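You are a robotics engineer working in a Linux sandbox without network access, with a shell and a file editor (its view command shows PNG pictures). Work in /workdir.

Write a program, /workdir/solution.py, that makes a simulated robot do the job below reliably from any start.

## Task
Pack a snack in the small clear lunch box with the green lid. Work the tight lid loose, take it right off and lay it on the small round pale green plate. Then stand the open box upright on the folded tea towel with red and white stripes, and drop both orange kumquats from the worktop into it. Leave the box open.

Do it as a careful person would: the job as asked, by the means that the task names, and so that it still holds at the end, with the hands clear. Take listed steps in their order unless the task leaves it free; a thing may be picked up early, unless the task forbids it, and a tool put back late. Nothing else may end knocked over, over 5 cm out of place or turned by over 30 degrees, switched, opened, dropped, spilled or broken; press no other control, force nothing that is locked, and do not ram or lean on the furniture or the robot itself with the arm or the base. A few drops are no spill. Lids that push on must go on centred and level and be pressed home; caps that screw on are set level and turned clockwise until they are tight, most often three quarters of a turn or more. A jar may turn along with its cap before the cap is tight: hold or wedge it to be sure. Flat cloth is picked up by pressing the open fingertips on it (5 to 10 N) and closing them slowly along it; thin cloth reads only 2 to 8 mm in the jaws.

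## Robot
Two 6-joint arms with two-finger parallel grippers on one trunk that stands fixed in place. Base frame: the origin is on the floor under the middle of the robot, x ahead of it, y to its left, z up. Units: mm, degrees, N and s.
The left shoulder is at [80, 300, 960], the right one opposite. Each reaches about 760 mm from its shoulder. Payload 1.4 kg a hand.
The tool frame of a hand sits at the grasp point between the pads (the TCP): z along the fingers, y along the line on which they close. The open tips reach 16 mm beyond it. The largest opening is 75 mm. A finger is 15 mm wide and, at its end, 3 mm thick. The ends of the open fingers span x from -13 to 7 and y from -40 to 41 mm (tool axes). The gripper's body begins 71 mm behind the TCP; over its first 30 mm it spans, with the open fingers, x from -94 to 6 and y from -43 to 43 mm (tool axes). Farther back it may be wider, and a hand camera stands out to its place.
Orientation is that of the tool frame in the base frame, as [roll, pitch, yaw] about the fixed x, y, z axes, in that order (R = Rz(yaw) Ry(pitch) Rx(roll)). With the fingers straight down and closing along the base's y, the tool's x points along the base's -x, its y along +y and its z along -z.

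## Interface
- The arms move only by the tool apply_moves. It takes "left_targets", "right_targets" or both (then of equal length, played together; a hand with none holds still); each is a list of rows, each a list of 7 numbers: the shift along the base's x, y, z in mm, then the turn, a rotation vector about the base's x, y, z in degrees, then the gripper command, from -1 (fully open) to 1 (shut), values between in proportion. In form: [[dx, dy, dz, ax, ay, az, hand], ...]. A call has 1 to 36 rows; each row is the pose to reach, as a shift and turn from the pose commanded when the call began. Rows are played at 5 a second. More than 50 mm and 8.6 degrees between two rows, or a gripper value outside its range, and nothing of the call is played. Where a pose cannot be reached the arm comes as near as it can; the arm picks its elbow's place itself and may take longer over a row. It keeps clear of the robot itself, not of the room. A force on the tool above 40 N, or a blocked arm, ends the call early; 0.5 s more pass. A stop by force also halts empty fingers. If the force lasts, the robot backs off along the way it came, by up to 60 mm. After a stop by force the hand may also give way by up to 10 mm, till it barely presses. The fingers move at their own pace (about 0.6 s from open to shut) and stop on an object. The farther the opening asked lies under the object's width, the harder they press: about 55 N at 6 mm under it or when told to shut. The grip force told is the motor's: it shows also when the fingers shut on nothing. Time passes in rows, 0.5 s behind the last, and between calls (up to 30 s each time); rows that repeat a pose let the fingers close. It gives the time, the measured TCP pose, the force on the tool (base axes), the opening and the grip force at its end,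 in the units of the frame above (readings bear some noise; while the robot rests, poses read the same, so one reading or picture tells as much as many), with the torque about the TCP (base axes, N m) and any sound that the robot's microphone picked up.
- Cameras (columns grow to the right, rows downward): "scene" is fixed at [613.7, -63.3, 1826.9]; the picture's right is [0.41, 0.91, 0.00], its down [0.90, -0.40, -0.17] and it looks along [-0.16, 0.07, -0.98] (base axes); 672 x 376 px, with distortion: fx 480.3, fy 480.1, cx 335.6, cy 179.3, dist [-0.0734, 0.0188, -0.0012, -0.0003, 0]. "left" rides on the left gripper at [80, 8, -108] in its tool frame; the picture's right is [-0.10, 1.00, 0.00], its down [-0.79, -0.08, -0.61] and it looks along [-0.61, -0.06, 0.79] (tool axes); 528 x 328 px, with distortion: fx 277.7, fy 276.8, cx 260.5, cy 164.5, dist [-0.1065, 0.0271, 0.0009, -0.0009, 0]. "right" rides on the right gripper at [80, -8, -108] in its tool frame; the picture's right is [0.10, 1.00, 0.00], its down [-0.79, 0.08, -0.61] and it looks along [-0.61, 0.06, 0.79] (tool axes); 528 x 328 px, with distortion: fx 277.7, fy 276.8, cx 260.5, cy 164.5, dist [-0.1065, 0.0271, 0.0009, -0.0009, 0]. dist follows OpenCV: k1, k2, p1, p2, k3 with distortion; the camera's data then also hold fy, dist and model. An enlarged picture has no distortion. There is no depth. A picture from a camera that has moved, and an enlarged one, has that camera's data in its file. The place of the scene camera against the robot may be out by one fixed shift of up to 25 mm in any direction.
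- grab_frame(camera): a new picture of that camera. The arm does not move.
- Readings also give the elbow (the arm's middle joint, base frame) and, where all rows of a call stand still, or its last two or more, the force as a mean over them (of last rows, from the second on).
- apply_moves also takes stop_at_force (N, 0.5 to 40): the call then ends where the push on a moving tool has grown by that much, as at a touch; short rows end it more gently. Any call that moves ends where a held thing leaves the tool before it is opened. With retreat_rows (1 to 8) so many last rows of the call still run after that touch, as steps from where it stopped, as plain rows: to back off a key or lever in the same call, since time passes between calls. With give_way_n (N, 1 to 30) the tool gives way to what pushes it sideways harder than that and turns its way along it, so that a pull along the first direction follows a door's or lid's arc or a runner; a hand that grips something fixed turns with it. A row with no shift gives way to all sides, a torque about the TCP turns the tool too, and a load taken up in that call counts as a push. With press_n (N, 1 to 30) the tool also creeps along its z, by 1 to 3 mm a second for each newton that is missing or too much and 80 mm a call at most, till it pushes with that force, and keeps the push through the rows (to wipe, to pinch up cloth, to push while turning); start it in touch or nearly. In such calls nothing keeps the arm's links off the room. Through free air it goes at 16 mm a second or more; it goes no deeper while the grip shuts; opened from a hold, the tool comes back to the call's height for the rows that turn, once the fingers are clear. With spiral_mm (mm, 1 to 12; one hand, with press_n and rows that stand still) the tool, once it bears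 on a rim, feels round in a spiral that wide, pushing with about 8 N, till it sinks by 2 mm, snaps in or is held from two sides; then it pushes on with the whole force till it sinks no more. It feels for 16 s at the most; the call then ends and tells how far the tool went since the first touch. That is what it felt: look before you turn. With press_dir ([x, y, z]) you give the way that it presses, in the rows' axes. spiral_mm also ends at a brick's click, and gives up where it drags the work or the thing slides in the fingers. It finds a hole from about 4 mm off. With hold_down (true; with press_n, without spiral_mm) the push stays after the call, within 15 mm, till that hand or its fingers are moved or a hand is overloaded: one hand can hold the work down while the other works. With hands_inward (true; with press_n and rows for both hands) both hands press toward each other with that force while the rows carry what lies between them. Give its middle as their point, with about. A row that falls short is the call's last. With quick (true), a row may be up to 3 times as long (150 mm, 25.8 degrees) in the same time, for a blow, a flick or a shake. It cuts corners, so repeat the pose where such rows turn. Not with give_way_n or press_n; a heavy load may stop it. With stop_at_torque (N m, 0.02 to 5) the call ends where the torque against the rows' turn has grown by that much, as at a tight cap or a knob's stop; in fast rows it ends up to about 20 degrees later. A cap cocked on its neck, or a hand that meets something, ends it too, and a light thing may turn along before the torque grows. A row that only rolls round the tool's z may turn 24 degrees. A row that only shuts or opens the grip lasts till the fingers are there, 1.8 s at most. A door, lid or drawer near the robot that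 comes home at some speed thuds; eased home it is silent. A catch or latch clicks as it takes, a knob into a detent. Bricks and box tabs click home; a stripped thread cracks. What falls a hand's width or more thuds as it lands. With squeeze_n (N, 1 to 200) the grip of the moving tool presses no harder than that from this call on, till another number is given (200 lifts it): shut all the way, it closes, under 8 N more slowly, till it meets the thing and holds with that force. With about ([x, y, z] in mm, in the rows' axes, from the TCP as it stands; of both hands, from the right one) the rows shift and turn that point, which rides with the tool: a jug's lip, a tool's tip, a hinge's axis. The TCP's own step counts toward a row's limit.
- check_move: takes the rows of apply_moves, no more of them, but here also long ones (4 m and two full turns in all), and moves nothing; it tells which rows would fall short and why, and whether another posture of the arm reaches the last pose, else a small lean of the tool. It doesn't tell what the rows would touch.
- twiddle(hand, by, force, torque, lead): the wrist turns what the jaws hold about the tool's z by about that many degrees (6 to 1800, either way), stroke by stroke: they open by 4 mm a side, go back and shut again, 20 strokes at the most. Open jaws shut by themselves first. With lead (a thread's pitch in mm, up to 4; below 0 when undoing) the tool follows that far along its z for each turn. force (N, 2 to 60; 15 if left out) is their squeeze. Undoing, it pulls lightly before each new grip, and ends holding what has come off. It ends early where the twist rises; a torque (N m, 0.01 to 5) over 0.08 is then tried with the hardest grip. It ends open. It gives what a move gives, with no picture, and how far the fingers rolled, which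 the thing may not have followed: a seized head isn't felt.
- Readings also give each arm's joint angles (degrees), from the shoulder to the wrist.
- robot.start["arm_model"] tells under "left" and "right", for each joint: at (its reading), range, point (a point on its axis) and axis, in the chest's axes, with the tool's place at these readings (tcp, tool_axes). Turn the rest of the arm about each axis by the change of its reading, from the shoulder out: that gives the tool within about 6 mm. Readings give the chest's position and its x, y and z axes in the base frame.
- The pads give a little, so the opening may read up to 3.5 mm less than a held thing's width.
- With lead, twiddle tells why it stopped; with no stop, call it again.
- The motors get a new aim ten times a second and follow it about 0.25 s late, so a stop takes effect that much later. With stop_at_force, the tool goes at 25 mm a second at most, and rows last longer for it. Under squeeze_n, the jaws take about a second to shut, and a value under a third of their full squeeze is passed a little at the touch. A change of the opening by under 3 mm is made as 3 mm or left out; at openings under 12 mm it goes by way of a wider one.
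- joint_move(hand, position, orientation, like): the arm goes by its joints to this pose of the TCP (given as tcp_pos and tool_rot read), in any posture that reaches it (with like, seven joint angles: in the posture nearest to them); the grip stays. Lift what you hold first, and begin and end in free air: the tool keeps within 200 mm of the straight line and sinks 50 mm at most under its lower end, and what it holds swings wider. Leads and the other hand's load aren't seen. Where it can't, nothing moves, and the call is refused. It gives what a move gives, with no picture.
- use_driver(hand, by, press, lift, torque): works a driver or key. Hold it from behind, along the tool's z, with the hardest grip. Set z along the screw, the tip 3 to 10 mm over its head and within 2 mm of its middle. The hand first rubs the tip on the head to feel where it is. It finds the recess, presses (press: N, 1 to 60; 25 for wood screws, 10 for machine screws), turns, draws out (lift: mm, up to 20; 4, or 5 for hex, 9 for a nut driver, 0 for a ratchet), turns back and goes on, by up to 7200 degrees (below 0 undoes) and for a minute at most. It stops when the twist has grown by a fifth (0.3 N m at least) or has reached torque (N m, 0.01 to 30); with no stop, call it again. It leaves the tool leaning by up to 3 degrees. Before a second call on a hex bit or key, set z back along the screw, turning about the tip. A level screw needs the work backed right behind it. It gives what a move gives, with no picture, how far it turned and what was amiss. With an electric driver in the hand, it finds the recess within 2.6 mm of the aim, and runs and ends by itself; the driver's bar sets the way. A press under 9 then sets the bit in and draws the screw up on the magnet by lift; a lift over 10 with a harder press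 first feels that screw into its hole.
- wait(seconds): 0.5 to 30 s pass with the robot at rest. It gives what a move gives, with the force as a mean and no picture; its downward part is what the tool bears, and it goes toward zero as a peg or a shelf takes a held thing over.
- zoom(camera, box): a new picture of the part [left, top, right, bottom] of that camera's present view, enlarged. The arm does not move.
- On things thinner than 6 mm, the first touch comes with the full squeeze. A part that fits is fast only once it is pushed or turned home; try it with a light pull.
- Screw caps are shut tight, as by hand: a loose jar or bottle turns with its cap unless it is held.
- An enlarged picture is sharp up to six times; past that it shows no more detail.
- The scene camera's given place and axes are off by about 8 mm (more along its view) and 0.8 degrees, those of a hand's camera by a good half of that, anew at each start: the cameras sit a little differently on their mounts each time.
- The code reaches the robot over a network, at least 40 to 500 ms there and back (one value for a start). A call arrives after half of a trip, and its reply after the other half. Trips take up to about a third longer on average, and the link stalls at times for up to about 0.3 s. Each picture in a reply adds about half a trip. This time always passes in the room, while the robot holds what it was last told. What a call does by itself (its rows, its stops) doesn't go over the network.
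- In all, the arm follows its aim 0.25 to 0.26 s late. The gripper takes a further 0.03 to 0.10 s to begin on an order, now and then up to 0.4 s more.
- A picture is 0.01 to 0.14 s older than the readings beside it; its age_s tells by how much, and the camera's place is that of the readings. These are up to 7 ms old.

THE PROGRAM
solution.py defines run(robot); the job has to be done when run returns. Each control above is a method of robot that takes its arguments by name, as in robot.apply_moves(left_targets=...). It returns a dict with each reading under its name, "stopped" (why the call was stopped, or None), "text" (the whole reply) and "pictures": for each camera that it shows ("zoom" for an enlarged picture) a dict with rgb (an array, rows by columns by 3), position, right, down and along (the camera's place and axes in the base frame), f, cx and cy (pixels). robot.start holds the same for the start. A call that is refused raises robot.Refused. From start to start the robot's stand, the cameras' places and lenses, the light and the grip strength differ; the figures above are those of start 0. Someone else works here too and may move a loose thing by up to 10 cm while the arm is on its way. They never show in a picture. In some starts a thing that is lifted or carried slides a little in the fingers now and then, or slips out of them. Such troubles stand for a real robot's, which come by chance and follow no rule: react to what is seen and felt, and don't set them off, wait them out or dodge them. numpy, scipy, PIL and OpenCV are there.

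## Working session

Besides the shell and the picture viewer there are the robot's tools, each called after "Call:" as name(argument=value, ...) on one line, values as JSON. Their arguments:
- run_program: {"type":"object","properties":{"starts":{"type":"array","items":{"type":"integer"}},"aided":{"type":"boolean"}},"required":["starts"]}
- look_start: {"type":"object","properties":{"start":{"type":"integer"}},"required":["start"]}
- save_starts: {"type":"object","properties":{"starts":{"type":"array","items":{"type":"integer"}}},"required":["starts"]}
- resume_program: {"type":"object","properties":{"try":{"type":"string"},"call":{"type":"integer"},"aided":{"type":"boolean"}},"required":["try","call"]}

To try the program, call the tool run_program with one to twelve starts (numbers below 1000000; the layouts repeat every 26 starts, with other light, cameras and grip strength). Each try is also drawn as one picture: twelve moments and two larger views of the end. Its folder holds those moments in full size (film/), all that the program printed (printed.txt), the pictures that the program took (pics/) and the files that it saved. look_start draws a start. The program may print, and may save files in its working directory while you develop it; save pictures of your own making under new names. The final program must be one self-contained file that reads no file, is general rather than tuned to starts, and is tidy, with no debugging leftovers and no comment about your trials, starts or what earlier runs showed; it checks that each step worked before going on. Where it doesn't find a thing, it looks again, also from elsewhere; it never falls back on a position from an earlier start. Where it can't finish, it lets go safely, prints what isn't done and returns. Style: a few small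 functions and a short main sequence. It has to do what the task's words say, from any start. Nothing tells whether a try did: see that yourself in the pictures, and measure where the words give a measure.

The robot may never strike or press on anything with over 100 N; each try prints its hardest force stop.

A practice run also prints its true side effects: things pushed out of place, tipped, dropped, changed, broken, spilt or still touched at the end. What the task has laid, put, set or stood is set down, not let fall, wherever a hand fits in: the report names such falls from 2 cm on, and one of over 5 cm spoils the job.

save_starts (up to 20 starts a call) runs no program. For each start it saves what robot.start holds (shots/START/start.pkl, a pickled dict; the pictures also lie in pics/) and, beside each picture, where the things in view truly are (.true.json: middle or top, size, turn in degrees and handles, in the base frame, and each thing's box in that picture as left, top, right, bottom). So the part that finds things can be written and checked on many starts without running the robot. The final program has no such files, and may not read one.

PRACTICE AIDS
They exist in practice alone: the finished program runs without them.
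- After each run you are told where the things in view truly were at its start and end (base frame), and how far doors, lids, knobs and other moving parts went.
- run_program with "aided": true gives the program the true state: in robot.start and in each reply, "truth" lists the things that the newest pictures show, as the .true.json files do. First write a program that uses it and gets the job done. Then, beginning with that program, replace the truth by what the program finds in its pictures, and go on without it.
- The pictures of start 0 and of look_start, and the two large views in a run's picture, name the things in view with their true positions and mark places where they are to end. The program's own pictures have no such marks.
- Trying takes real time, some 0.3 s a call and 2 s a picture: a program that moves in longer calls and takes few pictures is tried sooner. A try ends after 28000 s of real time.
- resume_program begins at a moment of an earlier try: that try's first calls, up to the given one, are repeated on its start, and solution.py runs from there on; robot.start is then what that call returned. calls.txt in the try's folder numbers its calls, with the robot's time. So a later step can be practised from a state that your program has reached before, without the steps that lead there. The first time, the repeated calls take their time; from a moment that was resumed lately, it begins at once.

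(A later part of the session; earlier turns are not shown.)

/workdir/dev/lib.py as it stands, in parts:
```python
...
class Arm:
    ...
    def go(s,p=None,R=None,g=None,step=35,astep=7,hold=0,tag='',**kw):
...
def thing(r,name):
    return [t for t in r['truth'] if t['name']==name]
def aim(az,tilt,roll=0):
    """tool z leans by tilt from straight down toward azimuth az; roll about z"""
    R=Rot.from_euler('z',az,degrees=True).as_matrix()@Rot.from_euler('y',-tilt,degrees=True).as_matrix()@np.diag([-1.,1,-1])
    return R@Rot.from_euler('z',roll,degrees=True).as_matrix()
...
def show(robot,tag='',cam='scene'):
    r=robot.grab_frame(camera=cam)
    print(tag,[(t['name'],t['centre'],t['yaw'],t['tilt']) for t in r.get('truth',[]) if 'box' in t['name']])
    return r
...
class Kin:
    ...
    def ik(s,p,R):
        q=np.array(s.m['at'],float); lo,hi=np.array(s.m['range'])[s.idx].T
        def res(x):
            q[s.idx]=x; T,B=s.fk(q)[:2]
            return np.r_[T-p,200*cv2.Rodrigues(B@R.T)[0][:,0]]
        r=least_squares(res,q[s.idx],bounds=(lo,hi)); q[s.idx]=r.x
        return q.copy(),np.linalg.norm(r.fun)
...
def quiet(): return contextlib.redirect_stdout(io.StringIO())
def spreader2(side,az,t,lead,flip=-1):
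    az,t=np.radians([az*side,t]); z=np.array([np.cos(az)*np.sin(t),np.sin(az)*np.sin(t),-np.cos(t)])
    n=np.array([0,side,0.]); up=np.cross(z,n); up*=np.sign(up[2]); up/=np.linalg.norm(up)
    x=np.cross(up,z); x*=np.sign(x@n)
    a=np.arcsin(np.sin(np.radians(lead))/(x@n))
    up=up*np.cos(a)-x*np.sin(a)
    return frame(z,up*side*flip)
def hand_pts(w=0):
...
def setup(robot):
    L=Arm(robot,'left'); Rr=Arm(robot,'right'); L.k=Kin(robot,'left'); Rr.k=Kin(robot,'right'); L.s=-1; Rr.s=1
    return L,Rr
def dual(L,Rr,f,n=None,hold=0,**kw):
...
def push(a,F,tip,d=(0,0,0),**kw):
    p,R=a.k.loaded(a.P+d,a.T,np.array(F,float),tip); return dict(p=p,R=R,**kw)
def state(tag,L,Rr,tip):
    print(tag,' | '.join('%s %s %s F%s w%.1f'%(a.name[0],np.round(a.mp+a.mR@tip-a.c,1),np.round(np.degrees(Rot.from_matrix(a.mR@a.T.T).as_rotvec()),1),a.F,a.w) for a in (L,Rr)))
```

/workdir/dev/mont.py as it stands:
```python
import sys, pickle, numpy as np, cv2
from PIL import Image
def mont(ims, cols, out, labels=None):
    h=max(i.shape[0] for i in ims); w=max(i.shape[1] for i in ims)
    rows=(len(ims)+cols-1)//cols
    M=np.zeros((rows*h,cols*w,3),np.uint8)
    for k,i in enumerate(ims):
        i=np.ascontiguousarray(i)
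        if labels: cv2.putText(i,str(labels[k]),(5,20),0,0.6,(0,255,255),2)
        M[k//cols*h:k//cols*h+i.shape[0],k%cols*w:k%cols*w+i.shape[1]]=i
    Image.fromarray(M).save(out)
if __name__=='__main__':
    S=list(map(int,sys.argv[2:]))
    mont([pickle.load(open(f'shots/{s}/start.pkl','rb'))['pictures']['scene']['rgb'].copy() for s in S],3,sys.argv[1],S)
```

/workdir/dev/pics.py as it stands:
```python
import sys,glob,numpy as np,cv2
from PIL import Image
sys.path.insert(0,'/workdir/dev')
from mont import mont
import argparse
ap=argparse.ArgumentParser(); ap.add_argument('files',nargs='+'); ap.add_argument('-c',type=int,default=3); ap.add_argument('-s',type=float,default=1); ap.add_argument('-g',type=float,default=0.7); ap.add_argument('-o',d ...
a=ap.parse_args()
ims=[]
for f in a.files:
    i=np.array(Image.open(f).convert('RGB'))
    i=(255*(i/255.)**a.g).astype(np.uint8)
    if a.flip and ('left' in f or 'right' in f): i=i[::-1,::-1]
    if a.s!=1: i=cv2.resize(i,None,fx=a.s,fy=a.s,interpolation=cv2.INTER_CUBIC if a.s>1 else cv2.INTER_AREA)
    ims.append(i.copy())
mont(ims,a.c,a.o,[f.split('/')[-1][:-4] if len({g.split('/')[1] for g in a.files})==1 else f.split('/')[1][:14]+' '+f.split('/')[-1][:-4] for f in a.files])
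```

Call:
run_program(starts=[0], aided=true)

```text
start 0: the program ran to its end; ended at 39 s after 27 calls; force stops 0; side effects: lunch box is still touched; lunch box/cap is still touched; picture: runs/012_start0/film.png
truly, at the start (base frame, mm): food box middle [620.0, -130.0, 903.0], turned -90.0 degrees; folded tea towel middle [660.0, 70.0, 878.0], turned -90.0 degrees; kumquat middle [530.0, -30.0, 883.0], turned -90.0 degrees; kumquat middle [529.0, 50.0, 883.0], turned -90.0 degrees; small plate middle [600.0, -330.0, 880.0], turned -90.0 degrees; food box lid middle [620.0, -130.0, 938.0], turned -90.0 degrees; peninsula top drawer middle [737.0, 118.0, 708.0], slid to 0.0 (shut 0.0, open 450.0); tumbler middle [845.0, 300.0, 925.0], turned -90.0 degrees
truly, at the end (base frame, mm): food box middle [573.0, -137.0, 903.0], turned -90.0 degrees; folded tea towel middle [660.0, 70.0, 878.0], turned -90.0 degrees; kumquat middle [530.0, -30.0, 883.0], turned -90.0 degrees; kumquat middle [529.0, 50.0, 883.0], turned -90.0 degrees; food box lid middle [573.0, -137.0, 940.0], turned -89.0 degrees; small plate middle [600.0, -330.0, 880.0], turned -90.0 degrees; rice bowl middle [822.0, -350.0, 897.0], turned -90.0 degrees; tumbler middle [835.0, 180.0, 925.0], turned -90.0 degrees
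truly, parts that move: peninsula top drawer slides from 0 (shut) to 450 (open) mm: 0 at the start, 0 to 0 on the way, 0 at the end; peninsula middle drawer slides from 0 (shut) to 450 (open) mm: 0 at the start, 0 to 0 on the way, 0 at the end
moved [('food box', [571.0, -134.0, 903.0], -91.0, 0), ('food box lid', [571.0, -134.0, 938.0], -91.0, 0)]
near l [-2.9 14.3 -3.9] [0.1 0.6 0.1] F[-3.2  2.4  3.8] w0.0 | r [ -2.9 -15.1  -2.7] [-0.2 -0.   0.2] F[-4.4 -0.3  2.8] w0.0
3 l [-5.  -3.9  1.5] [-0.5 -0.4 -1.4] F[-3.1  5.8  1.7] w0.0 | r [-3.1  4.5 -1.1] [ 0.1 -0.2  1.7] F[-0.6 -3.1  1.2] w0.0
8 l [-5.7 -5.9  2.1] [-0.6 -0.5 -1.6] F[-2.8  7.9  1.1] w0.0 | r [-3.6  6.2 -0.7] [ 0.5 -0.3  1.7] F[ 0.1 -8.  -0.1] w0.0
13 l [-6.6 -7.9  4. ] [-0.9 -0.8 -1.9] F[-2.4 12.4  0.3] w0.0 | r [-3.9  8.1 -0.6] [ 0.7 -0.2  1.9] F[  0.7 -12.1   0.2] w0.0
sq [('food box', [574.0, -136.0, 904.0], -91.0, 1), ('food box lid', [574.0, -137.0, 939.0], -91.0, 1)]
sq [('food box', [574.0, -136.0, 904.0], -91.0, 1), ('food box lid', [574.0, -137.0, 939.0], -91.0, 1)]
13 l [-6.1 -8.2  6.8] [-1.1 -1.4 -1.9] F[-2.9 12.2  1.1] w12.2 | r [-1.6  7.3  4. ] [-0.3 -1.8  2.2] F[ 0.3 -9.8 -0.1] w13.0
w [('food box', [573.0, -137.0, 904.0], -91.0, 1), ('food box lid', [573.0, -137.0, 939.0], -91.0, 1)]
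['heard: pop']
17 l [-6.2 -8.3  6.8] [-1.1 -1.4 -1.8] F[-2.4 13.2  0.6] w17.0 | r [-1.   6.6  5.3] [-0.3 -2.2  1.9] F[  2.4 -11.8  -0.2] w16.8
w [('food box', [573.0, -137.0, 904.0], -90.0, 1), ('food box lid', [573.0, -138.0, 941.0], -90.0, 2)]
21 l [-6.2 -8.3  6.7] [-1.1 -1.4 -1.8] F[-2.5 12.   1.2] w21.1 | r [-0.4  6.2  6.8] [-0.4 -2.6  1.9] F[  1.8 -11.5   0.5] w20.4
w [('food box', [573.0, -137.0, 904.0], -90.0, 0), ('food box lid', [573.0, -138.0, 942.0], -90.0, 3)]
25 l [-6.1 -8.3  7.2] [-1.2 -1.5 -1.7] F[-1.9 12.6  1.1] w24.7 | r [0.1 6.1 8.4] [-0.4 -3.1  1.8] F[  1.9 -11.5  -0.1] w24.2
w [('food box', [573.0, -137.0, 903.0], -90.0, 0), ('food box lid', [573.0, -137.0, 943.0], -90.0, 3)]
29 l [-5.2 -8.3  8.8] [-1.3 -1.7 -1.7] F[-2.  11.6  0. ] w28.6 | r [ 0.8  6.2 10.1] [-0.5 -3.6  1.7] F[  1.8 -11.6   0.7] w28.8
w [('food box', [573.0, -137.0, 903.0], -90.0, 0), ('food box lid', [573.0, -137.0, 940.0], -89.0, 1)]
w [('food box', [573.0, -137.0, 903.0], -90.0, 0), ('food box lid', [573.0, -137.0, 940.0], -89.0, 1)]
```

```bash
cd /workdir; D=$(ls -d runs/* | tail -1); python3 dev/pics.py -c 3 -g 0.6 $(ls $D/pics/*.png | grep -v 000_ | tail -n 9 | sed '4d;5d;6d')
```

```text
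(no output)
```

View /workdir/dev/v.png

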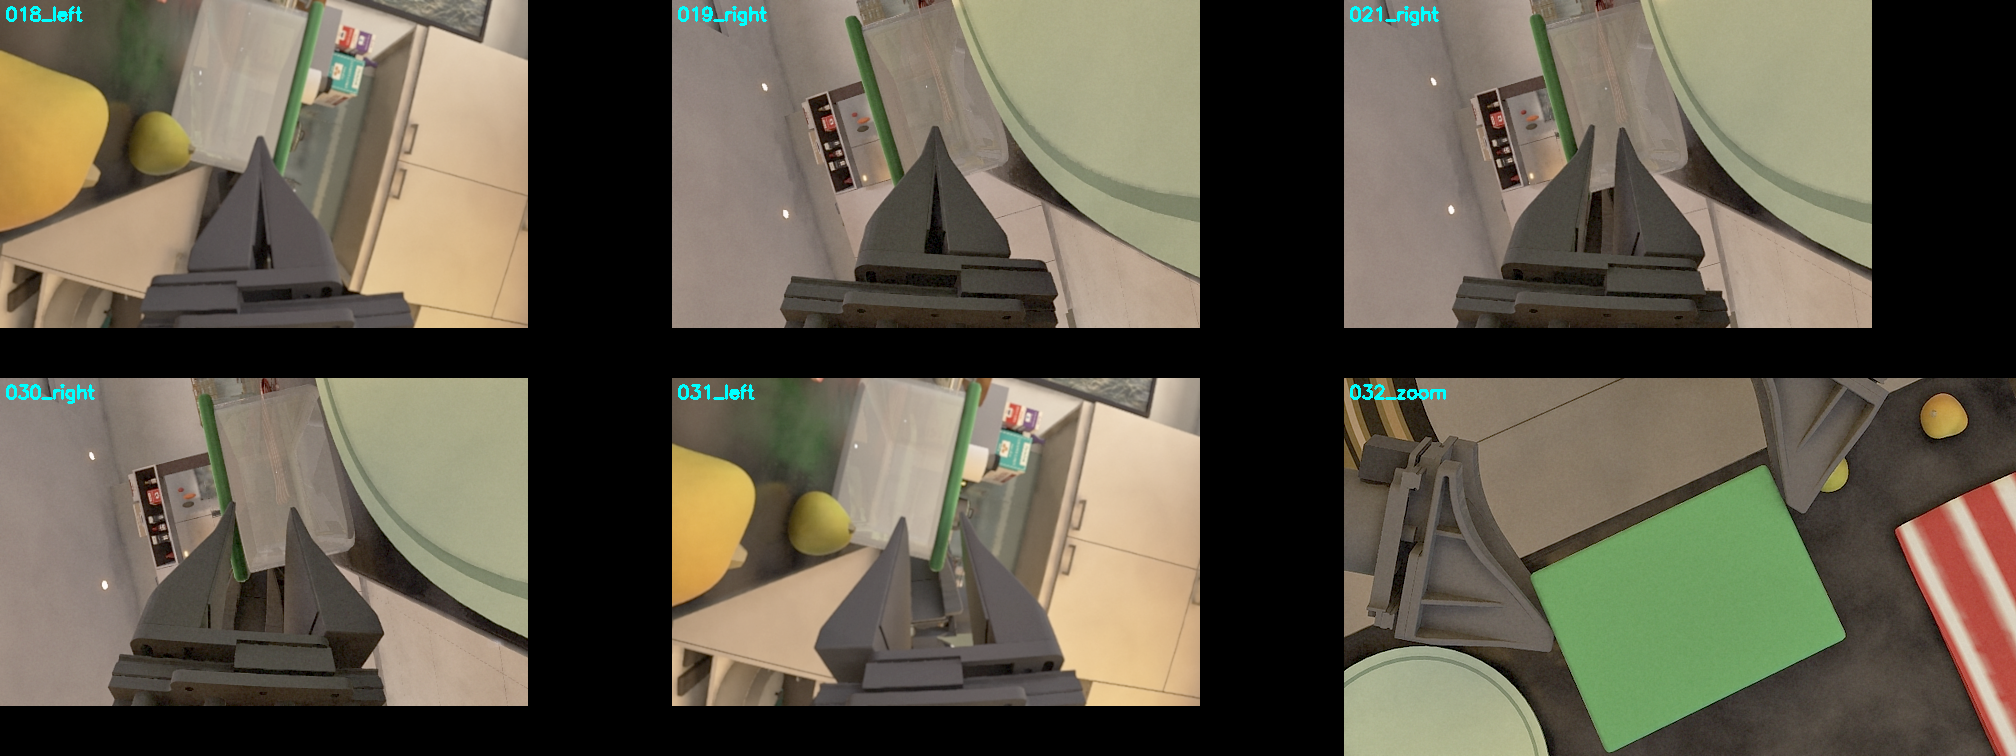

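```bash
cd /workdir; cat > dev/e9.py <<'E'
def run(robot):
    L,Rr=setup(robot); tip=np.array([-7,0,16.])
    b=thing(robot.start,'food box')[0]['centre']
    dual(L,Rr,lambda a:dict(p=np.array([400,-300*a.s,1000]),R=aim(0,10),g=1))
    for a in (L,Rr): a.T=aim(55*a.s,55); a.c=np.array([b[0]-5,b[1]-72*a.s,912.]); a.P=a.c-a.T@tip
    dual(L,Rr,lambda a:dict(p=a.P+[-20,-25*a.s,70],R=a.T))
    dual(L,Rr,lambda a:dict(p=a.P+[0,-15*a.s,-4],R=a.T))
    dual(L,Rr,lambda a:push(a,[0,4*a.s,0],tip),n=4)
    dual(L,Rr,lambda a:push(a,[0,4*a.s,0],tip,[-65,-5,0]),n=8)
    dual(L,Rr,lambda a:dict(p=a.P+[-65,-5-20*a.s,10],R=a.T),n=5)
    dual(L,Rr,lambda a:dict(p=a.P+[-85,-5-30*a.s,70],R=a.T))
    first=True
    for P in (4,6,8,10,12,14):
        b=thing(robot.grab_frame(camera='scene'),'food box')[0]['centre']
        for a in (L,Rr): a.T=spreader2(a.s,55,82,2) if a.s>0 else aim(-55,55); a.c=np.array([b[0]-28,b[1]-72*a.s,922.]); a.P=a.c-a.T@tip
        if first: dual(L,Rr,lambda a:dict(p=a.P+[-20,-25*a.s,50],R=a.T,g=1))
        first=False
        dual(L,Rr,lambda a:dict(p=a.P+[0,-15*a.s,-4],R=a.T,g=1),hold=2)
        dual(L,Rr,lambda a:push(a,[0,3*a.s,0],tip,[0,0,-3]),n=4)
        dual(L,Rr,lambda a:push(a,[0,P*a.s,0],tip,[0,0,-3]),n=6,hold=2); state(P,L,Rr,tip)
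        r=dual(L,Rr,lambda a:dict(g=1-2*24/75) if a.s>0 else {},n=5); state('open',L,Rr,tip)
        show(robot,'w','right')
        if 'pop' in r['text']: print('POP at',P); return
        dual(L,Rr,lambda a:dict(p=a.P+[0,-15*a.s,15],R=a.T),n=6)
E
cat dev/lib.py dev/e9.py > solution.py
```

```text
(no output)
```

Call:
run_program(starts=[0], aided=true)

```text
start 0: the program ran to its end; ended at 82 s after 50 calls; force stops 0; side effects: none; picture: runs/013_start0/film.png
truly, at the start (base frame, mm): food box middle [620.0, -130.0, 903.0], turned -90.0 degrees; folded tea towel middle [660.0, 70.0, 878.0], turned -90.0 degrees; kumquat middle [530.0, -30.0, 883.0], turned -90.0 degrees; kumquat middle [529.0, 50.0, 883.0], turned -90.0 degrees; small plate middle [600.0, -330.0, 880.0], turned -90.0 degrees; food box lid middle [620.0, -130.0, 938.0], turned -90.0 degrees; peninsula top drawer middle [737.0, 118.0, 708.0], slid to 0.0 (shut 0.0, open 450.0); tumbler middle [845.0, 300.0, 925.0], turned -90.0 degrees
truly, at the end (base frame, mm): food box middle [566.0, -149.0, 903.0], turned -89.0 degrees; folded tea towel middle [660.0, 70.0, 878.0], turned -90.0 degrees; kumquat middle [530.0, -30.0, 883.0], turned -90.0 degrees; kumquat middle [529.0, 50.0, 883.0], turned -90.0 degrees; food box lid middle [566.0, -149.0, 938.0], turned -89.0 degrees; small plate middle [600.0, -330.0, 880.0], turned -90.0 degrees; peninsula top drawer middle [737.0, 118.0, 708.0], slid to 0.0 (shut 0.0, open 450.0); tumbler middle [835.0, 180.0, 925.0], turned -90.0 degrees
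truly, parts that move: peninsula top drawer slides from 0 (shut) to 450 (open) mm: 0 at the start, 0 to 0 on the way, 0 at the end; peninsula middle drawer slides from 0 (shut) to 450 (open) mm: 0 at the start, 0 to 0 on the way, 0 at the end
4 l [-0.9 -4.3  3.6] [-1.  -0.7 -0.9] F[-2.8  4.1  0.2] w0.0 | r [-3.1  3.8 -3.5] [0.3 0.4 1.1] F[-1.2 -4.1 -0.3] w0.0
open l [-0.8 -4.1  3.4] [-0.9 -0.7 -0.8] F[-0.8  5.3 -0.8] w0.0 | r [-0.   3.2  2.3] [-0.2 -1.2  1. ] F[ 0.3 -2.5 -0.6] w24.0
w [('food box', [573.0, -137.0, 904.0], -89.0, 0), ('food box lid', [573.0, -137.0, 939.0], -89.0, 0)]
6 l [-2.8 -6.   5.1] [-1.2 -0.4 -1.1] F[-4.1  7.5 -0.2] w0.0 | r [-2.3  4.1 -0.7] [ 0.3 -0.4  1.3] F[-2.  -4.6  2. ] w0.0
open l [-2.8 -5.7  5. ] [-1.1 -0.4 -0.9] F[-4.5  7.8 -0.3] w0.0 | r [0.8 3.5 7.3] [-0.3 -2.3  1.1] F[ 0.5 -5.3  2.7] w24.0
w [('food box', [572.0, -139.0, 904.0], -88.0, 1), ('food box lid', [572.0, -139.0, 939.0], -88.0, 1)]
8 l [-2.9 -6.2  6.8] [-1.3 -0.7 -1.1] F[-1.8  8.9  0.6] w0.0 | r [-2.   4.7 -0.1] [ 0.3 -0.5  1.3] F[-0.5 -9.  -0.3] w0.0
open l [-2.9 -6.4  7. ] [-1.4 -0.8 -1.1] F[-2.3  8.3  0.7] w0.0 | r [0.7 3.7 7.3] [-0.1 -2.4  1.1] F[ 0.9 -7.   1.2] w24.0
w [('food box', [574.0, -141.0, 903.0], -88.0, 0), ('food box lid', [574.0, -142.0, 938.0], -88.0, 0)]
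10 l [-2.8 -7.1  6.4] [-1.6 -0.6 -1.4] F[-1.  10.1  1.6] w0.0 | r [-3.2  6.1 -2.3] [0.4 0.1 1.6] F[ 1.3 -8.3 -1. ] w0.0
open l [-2.6 -7.3  6.8] [-1.7 -0.7 -1.3] F[-0.3  8.5  1.1] w0.0 | r [-0.1  5.2  5.9] [-0.3 -2.7  1.7] F[-0.6 -8.2 -0.1] w23.8
w [('food box', [573.0, -143.0, 905.0], -88.0, 2), ('food box lid', [573.0, -144.0, 940.0], -88.0, 2)]
12 l [-2.8 -8.8  9.6] [-1.5 -0.9 -1.4] F[-4.2 13.9  0.6] w0.0 | r [-2.8  6.3 -0.4] [ 0.5 -0.5  1.6] F[ -0.3 -10.6   1.1] w0.0
open l [-2.7 -8.7  9.7] [-1.5 -0.9 -1.4] F[-5.  13.4  0.4] w0.0 | r [0.2 5.5 8. ] [-0.4 -2.5  1.5] F[  0.4 -10.3   0.7] w24.0
w [('food box', [570.0, -145.0, 906.0], -88.0, 3), ('food box lid', [570.0, -147.0, 941.0], -88.0, 3)]
14 l [ -4.1 -10.4  11.5] [-2.3 -1.  -1.8] F[-3.  14.2  1. ] w0.0 | r [-3.6  6.8 -0.2] [ 0.3 -0.6  2. ] F[  1.9 -13.5  -0.7] w0.0
open l [ -3.9 -10.8  11.9] [-2.4 -1.1 -1.8] F[-3.  14.1  0.3] w0.0 | r [-4.2  6.6 -3.7] [0.3 0.5 1.9] F[  1.4 -13.1  -0.8] w23.5
w [('food box', [567.0, -146.0, 911.0], -87.0, 6), ('food box lid', [567.0, -150.0, 946.0], -87.0, 6)]
```

```bash
cd /workdir; D=$(ls -d runs/* | tail -1); python3 dev/pics.py -c 3 -g 0.6 $(ls $D/pics/*right.png | grep -v 000_)
```

```text
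(no output)
```

View /workdir/dev/v.png

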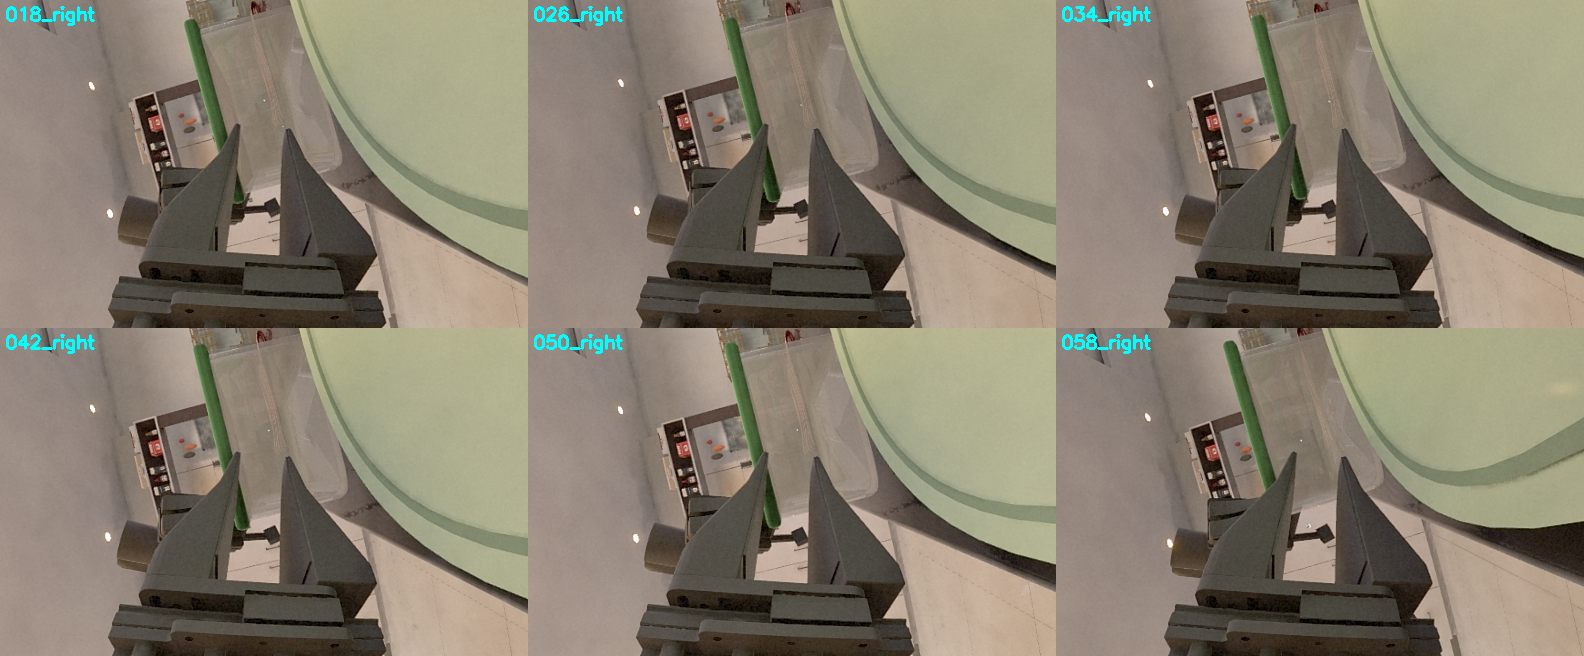

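```bash
cd /workdir; cat > dev/e10.py <<'E'
def run(robot):
    import pickle
    L,Rr=setup(robot); rng=np.random.default_rng(1)
    b=np.array(thing(robot.start,'food box lid')[0]['centre'])
    dual(L,Rr,lambda a:dict(p=np.array([380,-300*a.s,1020]),R=aim(0,10),g=1))
    data=[]
    for a in (L,Rr):
        home=(a.p.copy(),a.R.copy())
        pic=robot.start['pictures'][a.name]; R0=Rot.from_euler('xyz',robot.start[a.name+'_tool_rot'],degrees=True).as_matrix()
        C=R0.T@np.c_[pic['right'],pic['down'],pic['along']]; c=R0.T@(pic['position']-robot.start[a.name+'_tcp_pos'])
        for roll,n in ((0,7),(-90*a.s,7),(90*a.s,4)):
            k=0
            while k<n:
                R=aim(rng.uniform(-20,70)*a.s,rng.uniform(0,55) if roll==0 else rng.uniform(45,95),roll+rng.uniform(-15,15))
                ray=R@C@np.array([rng.uniform(-.5,.5),rng.uniform(-.38,-.3),1]); ray/=np.linalg.norm(ray)
                if ray[2]>-0.35: continue
                p=b-ray*rng.uniform(230,320)-R@c
                H=p+hand_pts()@R.T
                q,e=a.k.ik(p,R)
                if e>.1 or H[:,2].min()<965 or p[0]<330 or p[0]>680 or (H[:,1]*a.s).max()>130 or q[3]<25: continue
                k+=1
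                with quiet(): r=a.go(p,R,hold=1)
                g=robot.grab_frame(camera=a.name)
                data.append(dict(hand=a.name,q=r[a.name+'_joint angles'],p=a.mp,R=a.mR,pic=g['pictures'][a.name],truth=g['truth'],F=a.F,stop=r['stopped']))
                if r['stopped']: print(r['stopped'])
        with quiet(): a.go(*home)
    pickle.dump(dict(start=robot.start,data=data),open('cal.pkl','wb'))
E
cat dev/lib.py dev/e10.py > solution.py
```

```text
(no output)
```

Call:
run_program(starts=[0,1,2], aided=true)

```text
start 0: the program ran to its end; ended at 103 s after 75 calls; force stops 0; side effects: none; picture: runs/014_start0/film.png
truly, at the start (base frame, mm): food box middle [620.0, -130.0, 903.0], turned -90.0 degrees; folded tea towel middle [660.0, 70.0, 878.0], turned -90.0 degrees; kumquat middle [530.0, -30.0, 883.0], turned -90.0 degrees; kumquat middle [529.0, 50.0, 883.0], turned -90.0 degrees; small plate middle [600.0, -330.0, 880.0], turned -90.0 degrees; food box lid middle [620.0, -130.0, 938.0], turned -90.0 degrees; peninsula top drawer middle [737.0, 118.0, 708.0], slid to 0.0 (shut 0.0, open 450.0); tumbler middle [845.0, 300.0, 925.0], turned -90.0 degrees
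truly, at the end (base frame, mm): food box middle [620.0, -130.0, 903.0], turned -90.0 degrees; folded tea towel middle [660.0, 70.0, 878.0], turned -90.0 degrees; kumquat middle [530.0, -30.0, 883.0], turned -90.0 degrees; kumquat middle [529.0, 50.0, 883.0], turned -90.0 degrees; food box lid middle [620.0, -130.0, 938.0], turned -90.0 degrees; small plate middle [600.0, -330.0, 880.0], turned -90.0 degrees; tumbler middle [835.0, 180.0, 925.0], turned -90.0 degrees; peninsula top drawer middle [737.0, 118.0, 708.0], slid to 0.0 (shut 0.0, open 450.0); tumbler middle [845.0, 300.0, 925.0], turned -90.0 degrees
truly, parts that move: peninsula top drawer slides from 0 (shut) to 450 (open) mm: 0 at the start, 0 to 0 on the way, 0 at the end

start 1: the program ran to its end; ended at 88 s after 75 calls; force stops 0; side effects: none; picture: runs/014_start1/film.png
truly, at the start (base frame, mm): food box middle [620.0, -30.0, 903.0], turned -90.0 degrees; folded tea towel middle [660.0, 170.0, 878.0], turned -90.0 degrees; kumquat middle [530.0, 70.0, 883.0], turned -90.0 degrees; kumquat middle [529.0, 150.0, 883.0], turned -90.0 degrees; small plate middle [600.0, -230.0, 880.0], turned -90.0 degrees; food box lid middle [620.0, -30.0, 938.0], turned -90.0 degrees; peninsula top drawer middle [737.0, 218.0, 708.0], slid to 0.0 (shut 0.0, open 450.0); rice bowl middle [822.0, -250.0, 897.0], turned -90.0 degrees; peninsula cupboard door middle [539.0, -366.0, 479.0], turned to 0.0 degrees (shut 0.0, open 88.0); tumbler middle [835.0, 280.0, 925.0], turned -90.0 degrees
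truly, at the end (base frame, mm): food box middle [620.0, -30.0, 903.0], turned -90.0 degrees; folded tea towel middle [660.0, 170.0, 878.0], turned -90.0 degrees; kumquat middle [530.0, 70.0, 883.0], turned -90.0 degrees; kumquat middle [529.0, 150.0, 883.0], turned -90.0 degrees; small plate middle [600.0, -230.0, 880.0], turned -90.0 degrees; food box lid middle [620.0, -30.0, 938.0], turned -90.0 degrees
truly, parts that move: peninsula top drawer slides from 0 (shut) to 450 (open) mm: 0 at the start, 0 to 0 on the way, 0 at the end; peninsula cupboard door turns from 0 (shut) to 88 (open) degrees: 0 at the start, 0 to 0 on the way, 0 at the end

start 2: the program ran to its end; ended at 79 s after 75 calls; force stops 0; side effects: none; picture: runs/014_start2/film.png
truly, at the start (base frame, mm): food box middle [620.0, -80.0, 903.0], turned -90.0 degrees; folded tea towel middle [660.0, 120.0, 878.0], turned -90.0 degrees; kumquat middle [530.0, 20.0, 883.0], turned -90.0 degrees; kumquat middle [529.0, 100.0, 883.0], turned -90.0 degrees; small plate middle [600.0, -280.0, 880.0], turned -90.0 degrees; food box lid middle [620.0, -80.0, 938.0], turned -90.0 degrees; peninsula top drawer middle [737.0, 168.0, 708.0], slid to 0.0 (shut 0.0, open 450.0); rice bowl middle [822.0, -300.0, 897.0], turned -90.0 degrees; tumbler middle [835.0, 230.0, 925.0], turned -90.0 degrees; peninsula cupboard door middle [539.0, -416.0, 479.0], turned to 0.0 degrees (shut 0.0, open 88.0); tumbler middle [845.0, 350.0, 925.0], turned -90.0 degrees
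truly, at the end (base frame, mm): food box middle [620.0, -80.0, 903.0], turned -90.0 degrees; folded tea towel middle [660.0, 120.0, 878.0], turned -90.0 degrees; kumquat middle [530.0, 20.0, 883.0], turned -90.0 degrees; kumquat middle [529.0, 100.0, 883.0], turned -90.0 degrees; food box lid middle [620.0, -80.0, 938.0], turned -90.0 degrees; small plate middle [600.0, -280.0, 880.0], turned -90.0 degrees
truly, parts that move: peninsula top drawer slides from 0 (shut) to 450 (open) mm: 0 at the start, 0 to 0 on the way, 0 at the end; peninsula cupboard door turns from 0 (shut) to 88 (open) degrees: 0 at the start, 0 to 0 on the way, 0 at the end
```

```bash
cd /workdir && ls && ls runs && cat dev/lib.py
```

```text
dev
pics
runs
shots
solution.py
start0
003_start0
004_start0
005_start0
006_start0
007_start0
008_start0
009_start0
010_start0
011_start0
012_start0
013_start0
014_start0
014_start1
014_start2
import numpy as np, cv2
from scipy.spatial.transform import Rotation as Rot
def frame(z,y):
    z=np.array(z,float); z/=np.linalg.norm(z); y=np.array(y,float); y-=z*(y@z); y/=np.linalg.norm(y)
    return np.c_[np.cross(y,z),y,z]
class Arm:
    def __init__(s,robot,name):
        s.robot=robot; s.name=name; s.read(robot.start); s.p=s.mp.copy(); s.R=s.mR.copy(); s.g=-1
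    def read(s,r):
        n=s.name; s.r=r
        s.mp=np.array(r[n+'_tcp_pos']); s.mR=Rot.from_euler('xyz',r[n+'_tool_rot'],degrees=True).as_matrix()
        s.F=np.array(r[n+'_wrist_force']); s.w=r[n+'_width']
    def go(s,p=None,R=None,g=None,step=35,astep=7,hold=0,tag='',**kw):
        p=s.p if p is None else np.array(p,float); R=s.R if R is None else R; g=s.g if g is None else g
        d=p-s.p; rv=np.degrees(Rot.from_matrix(R@s.R.T).as_rotvec())
        n=int(max(1,np.ceil(np.linalg.norm(d)/step),np.ceil(np.linalg.norm(rv)/astep)))
        rows=[[*(d*k/n),*(rv*k/n),g] for k in range(1,n+1)]
        rows+= [rows[-1]]*hold
        r=s.robot.apply_moves(**{s.name+'_targets':[[float(x) for x in row] for row in rows]},**kw)
        s.p=p; s.R=R; s.g=g; s.read(r)
        print(tag,s.name,'cmd',np.round(p,1),'err',np.round(s.mp-p,1),'aerr',np.round(np.degrees(Rot.from_matrix(s.mR@R.T).as_rotvec()),1),'F',s.F,'w',s.w,'stop',r['stopped'],'pics',list(r['pictures']))
        return r
def thing(r,name):
    return [t for t in r['truth'] if t['name']==name]
def aim(az,tilt,roll=0):
    """tool z leans by tilt from straight down toward azimuth az; roll about z"""
    R=Rot.from_euler('z',az,degrees=True).as_matrix()@Rot.from_euler('y',-tilt,degrees=True).as_matrix()@np.diag([-1.,1,-1])
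    return R@Rot.from_euler('z',roll,degrees=True).as_matrix()
def project(pic,P):
    d=np.atleast_2d(P)-pic['position']; c=np.c_[d@pic['right'],d@pic['down'],d@pic['along']]
    K=np.array([[pic['f'],0,pic['cx']],[0,pic.get('fy',pic['f']),pic['cy']],[0,0,1]])
    return cv2.projectPoints(c,np.zeros(3),np.zeros(3),K,np.array(pic.get('dist',np.zeros(5)),float))[0][:,0]
def zoom_at(robot,P,half=56,cam='scene'):
    u,v=project(robot.start['pictures']['scene'],P)[0]
    return robot.zoom(camera=cam,box=[int(u-half),int(v-half*.75),int(u+half),int(v+half*.75)])
def show(robot,tag='',cam='scene'):
    r=robot.grab_frame(camera=cam)
    print(tag,[(t['name'],t['centre'],t['yaw'],t['tilt']) for t in r.get('truth',[]) if 'box' in t['name']])
    return r
def both(L,Rr,l,r,n=4,hold=0,tag='',**kw):
    """l, r: dicts with p,R,g"""
    T={}
    for a,t in ((L,l),(Rr,r)):
        p=np.array(t.get('p',a.p),float); R=t.get('R',a.R); g=t.get('g',a.g)
        d=p-a.p; rv=np.degrees(Rot.from_matrix(R@a.R.T).as_rotvec())
        rows=[[float(x) for x in [*(d*k/n),*(rv*k/n),g]] for k in range(1,n+1)]
        T[a.name+'_targets']=rows+[rows[-1]]*hold; a.p=p; a.R=R; a.g=g
    res=L.robot.apply_moves(**T,**kw)
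    for s in (L,Rr):
        s.read(res)
        print(tag,s.name[0],'at',s.mp,'err',np.round(s.mp-s.p,1),'aerr',np.round(np.degrees(Rot.from_matrix(s.mR@s.R.T).as_rotvec()),1),'F',s.F,'w',s.w,res[s.name+'_grasp_force'],res['stopped'] or '')
    extra=[x for x in res['text'].split('\n') if not x.startswith(('left','right','time','chest'))]
    if extra: print(extra)
    return res
from scipy.optimize import least_squares
KJ=np.array([80,80,1e9,80,10,10,10.])
class Kin:
    def __init__(s,robot,name):
        s.m=m=robot.start['arm_model'][name]; s.ch=np.array(robot.start['chest position'])
        s.ax=np.array(m['axis'],float); s.pt=np.array(m['point'],float); s.idx=[0,1,3,4,5,6]
    def fk(s,q):
        R=np.eye(3); t=np.zeros(3); A=np.zeros((7,3)); P=np.zeros((7,3))
        for i in s.idx:
            A[i]=R@s.ax[i]; P[i]=R@s.pt[i]+t+s.ch
            Ri=cv2.Rodrigues(s.ax[i]/np.linalg.norm(s.ax[i])*np.radians(q[i]-s.m['at'][i]))[0]
            t=t+R@(s.pt[i]-Ri@s.pt[i]); R=R@Ri
        return R@s.m['tcp']+t+s.ch, R@np.array(s.m['tool_axes']).T, A, P
    def ik(s,p,R):
        q=np.array(s.m['at'],float); lo,hi=np.array(s.m['range'])[s.idx].T
        def res(x):
            q[s.idx]=x; T,B=s.fk(q)[:2]
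            return np.r_[T-p,200*cv2.Rodrigues(B@R.T)[0][:,0]]
        r=least_squares(res,q[s.idx],bounds=(lo,hi)); q[s.idx]=r.x
        return q.copy(),np.linalg.norm(r.fun)
    def loaded(s,p,R,F,at):
        q,e=s.ik(p,R); _,_,A,P=s.fk(q)
        tau=np.cross(A,p+R@at-P)@F/1000
        T,B=s.fk(q+np.degrees(tau/KJ))[:2]
        return T,Rot.from_matrix(B).as_matrix()
def spreader(side,az,t,lead):
    # side=+1: right hand, pushes toward +y
    az,t=np.radians([az*side,t]); z=np.array([np.cos(az)*np.sin(t),np.sin(az)*np.sin(t),-np.cos(t)])
    n=np.array([0,side,0.]); up=np.cross(z,n); up*=np.sign(up[2]); up/=np.linalg.norm(up)
    x=np.cross(up*side,z)
    a=np.arcsin(np.sin(np.radians(lead))/(x@n))
    up=up*np.cos(a)-x*np.sin(a)
    return frame(z,up*side)
import io,contextlib
def quiet(): return contextlib.redirect_stdout(io.StringIO())
def spreader2(side,az,t,lead,flip=-1):
    az,t=np.radians([az*side,t]); z=np.array([np.cos(az)*np.sin(t),np.sin(az)*np.sin(t),-np.cos(t)])
    n=np.array([0,side,0.]); up=np.cross(z,n); up*=np.sign(up[2]); up/=np.linalg.norm(up)
    x=np.cross(up,z); x*=np.sign(x@n)
    a=np.arcsin(np.sin(np.radians(lead))/(x@n))
    up=up*np.cos(a)-x*np.sin(a)
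    return frame(z,up*side*flip)
def hand_pts(w=0):
    P=[]
    for x in np.linspace(-100,8,12):
        for s in (-1,1):
            for z in (-71,-85,-101): P.append([x,s*45,z])
            P.append([x,s*(w/2+32),-68])
    for f in np.linspace(0,1,8):
        for x0,x1 in ((-8,-90),(6,8)):
            for s in (-1,1): P.append([x0+(x1-x0)*f,s*(w/2+3+29*f**1.3),16-84*f])
    for a in np.radians(np.arange(0,360,30)):
        for z in (-110,-140,-170,-200,-230): P.append([-44+32*np.cos(a),32*np.sin(a),z])
    for d in np.array(np.meshgrid([-12,12],[-20,20],[-12,12])).T.reshape(-1,3): P.append(np.array([80,0,-108])+d)
    return np.array(P)
def setup(robot):
    L=Arm(robot,'left'); Rr=Arm(robot,'right'); L.k=Kin(robot,'left'); Rr.k=Kin(robot,'right'); L.s=-1; Rr.s=1
    return L,Rr
def dual(L,Rr,f,n=None,hold=0,**kw):
    t=[f(a) for a in (L,Rr)]
    if n is None:
        n=int(max(max(np.linalg.norm(x.get('p',a.p)-a.p)/30,np.degrees(Rot.from_matrix(x.get('R',a.R)@a.R.T).magnitude())/6) for x,a in zip(t,(L,Rr))))+1
    with quiet(): r=both(L,Rr,*t,n=n,hold=hold,**kw)
    if r['stopped']: print('STOP',r['stopped'])
    extra=[x for x in r['text'].split('\n') if not x.startswith(('left','right','time','chest'))]
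    if extra: print(extra)
    return r
def push(a,F,tip,d=(0,0,0),**kw):
    p,R=a.k.loaded(a.P+d,a.T,np.array(F,float),tip); return dict(p=p,R=R,**kw)
def state(tag,L,Rr,tip):
    print(tag,' | '.join('%s %s %s F%s w%.1f'%(a.name[0],np.round(a.mp+a.mR@tip-a.c,1),np.round(np.degrees(Rot.from_matrix(a.mR@a.T.T).as_rotvec()),1),a.F,a.w) for a in (L,Rr)))
```

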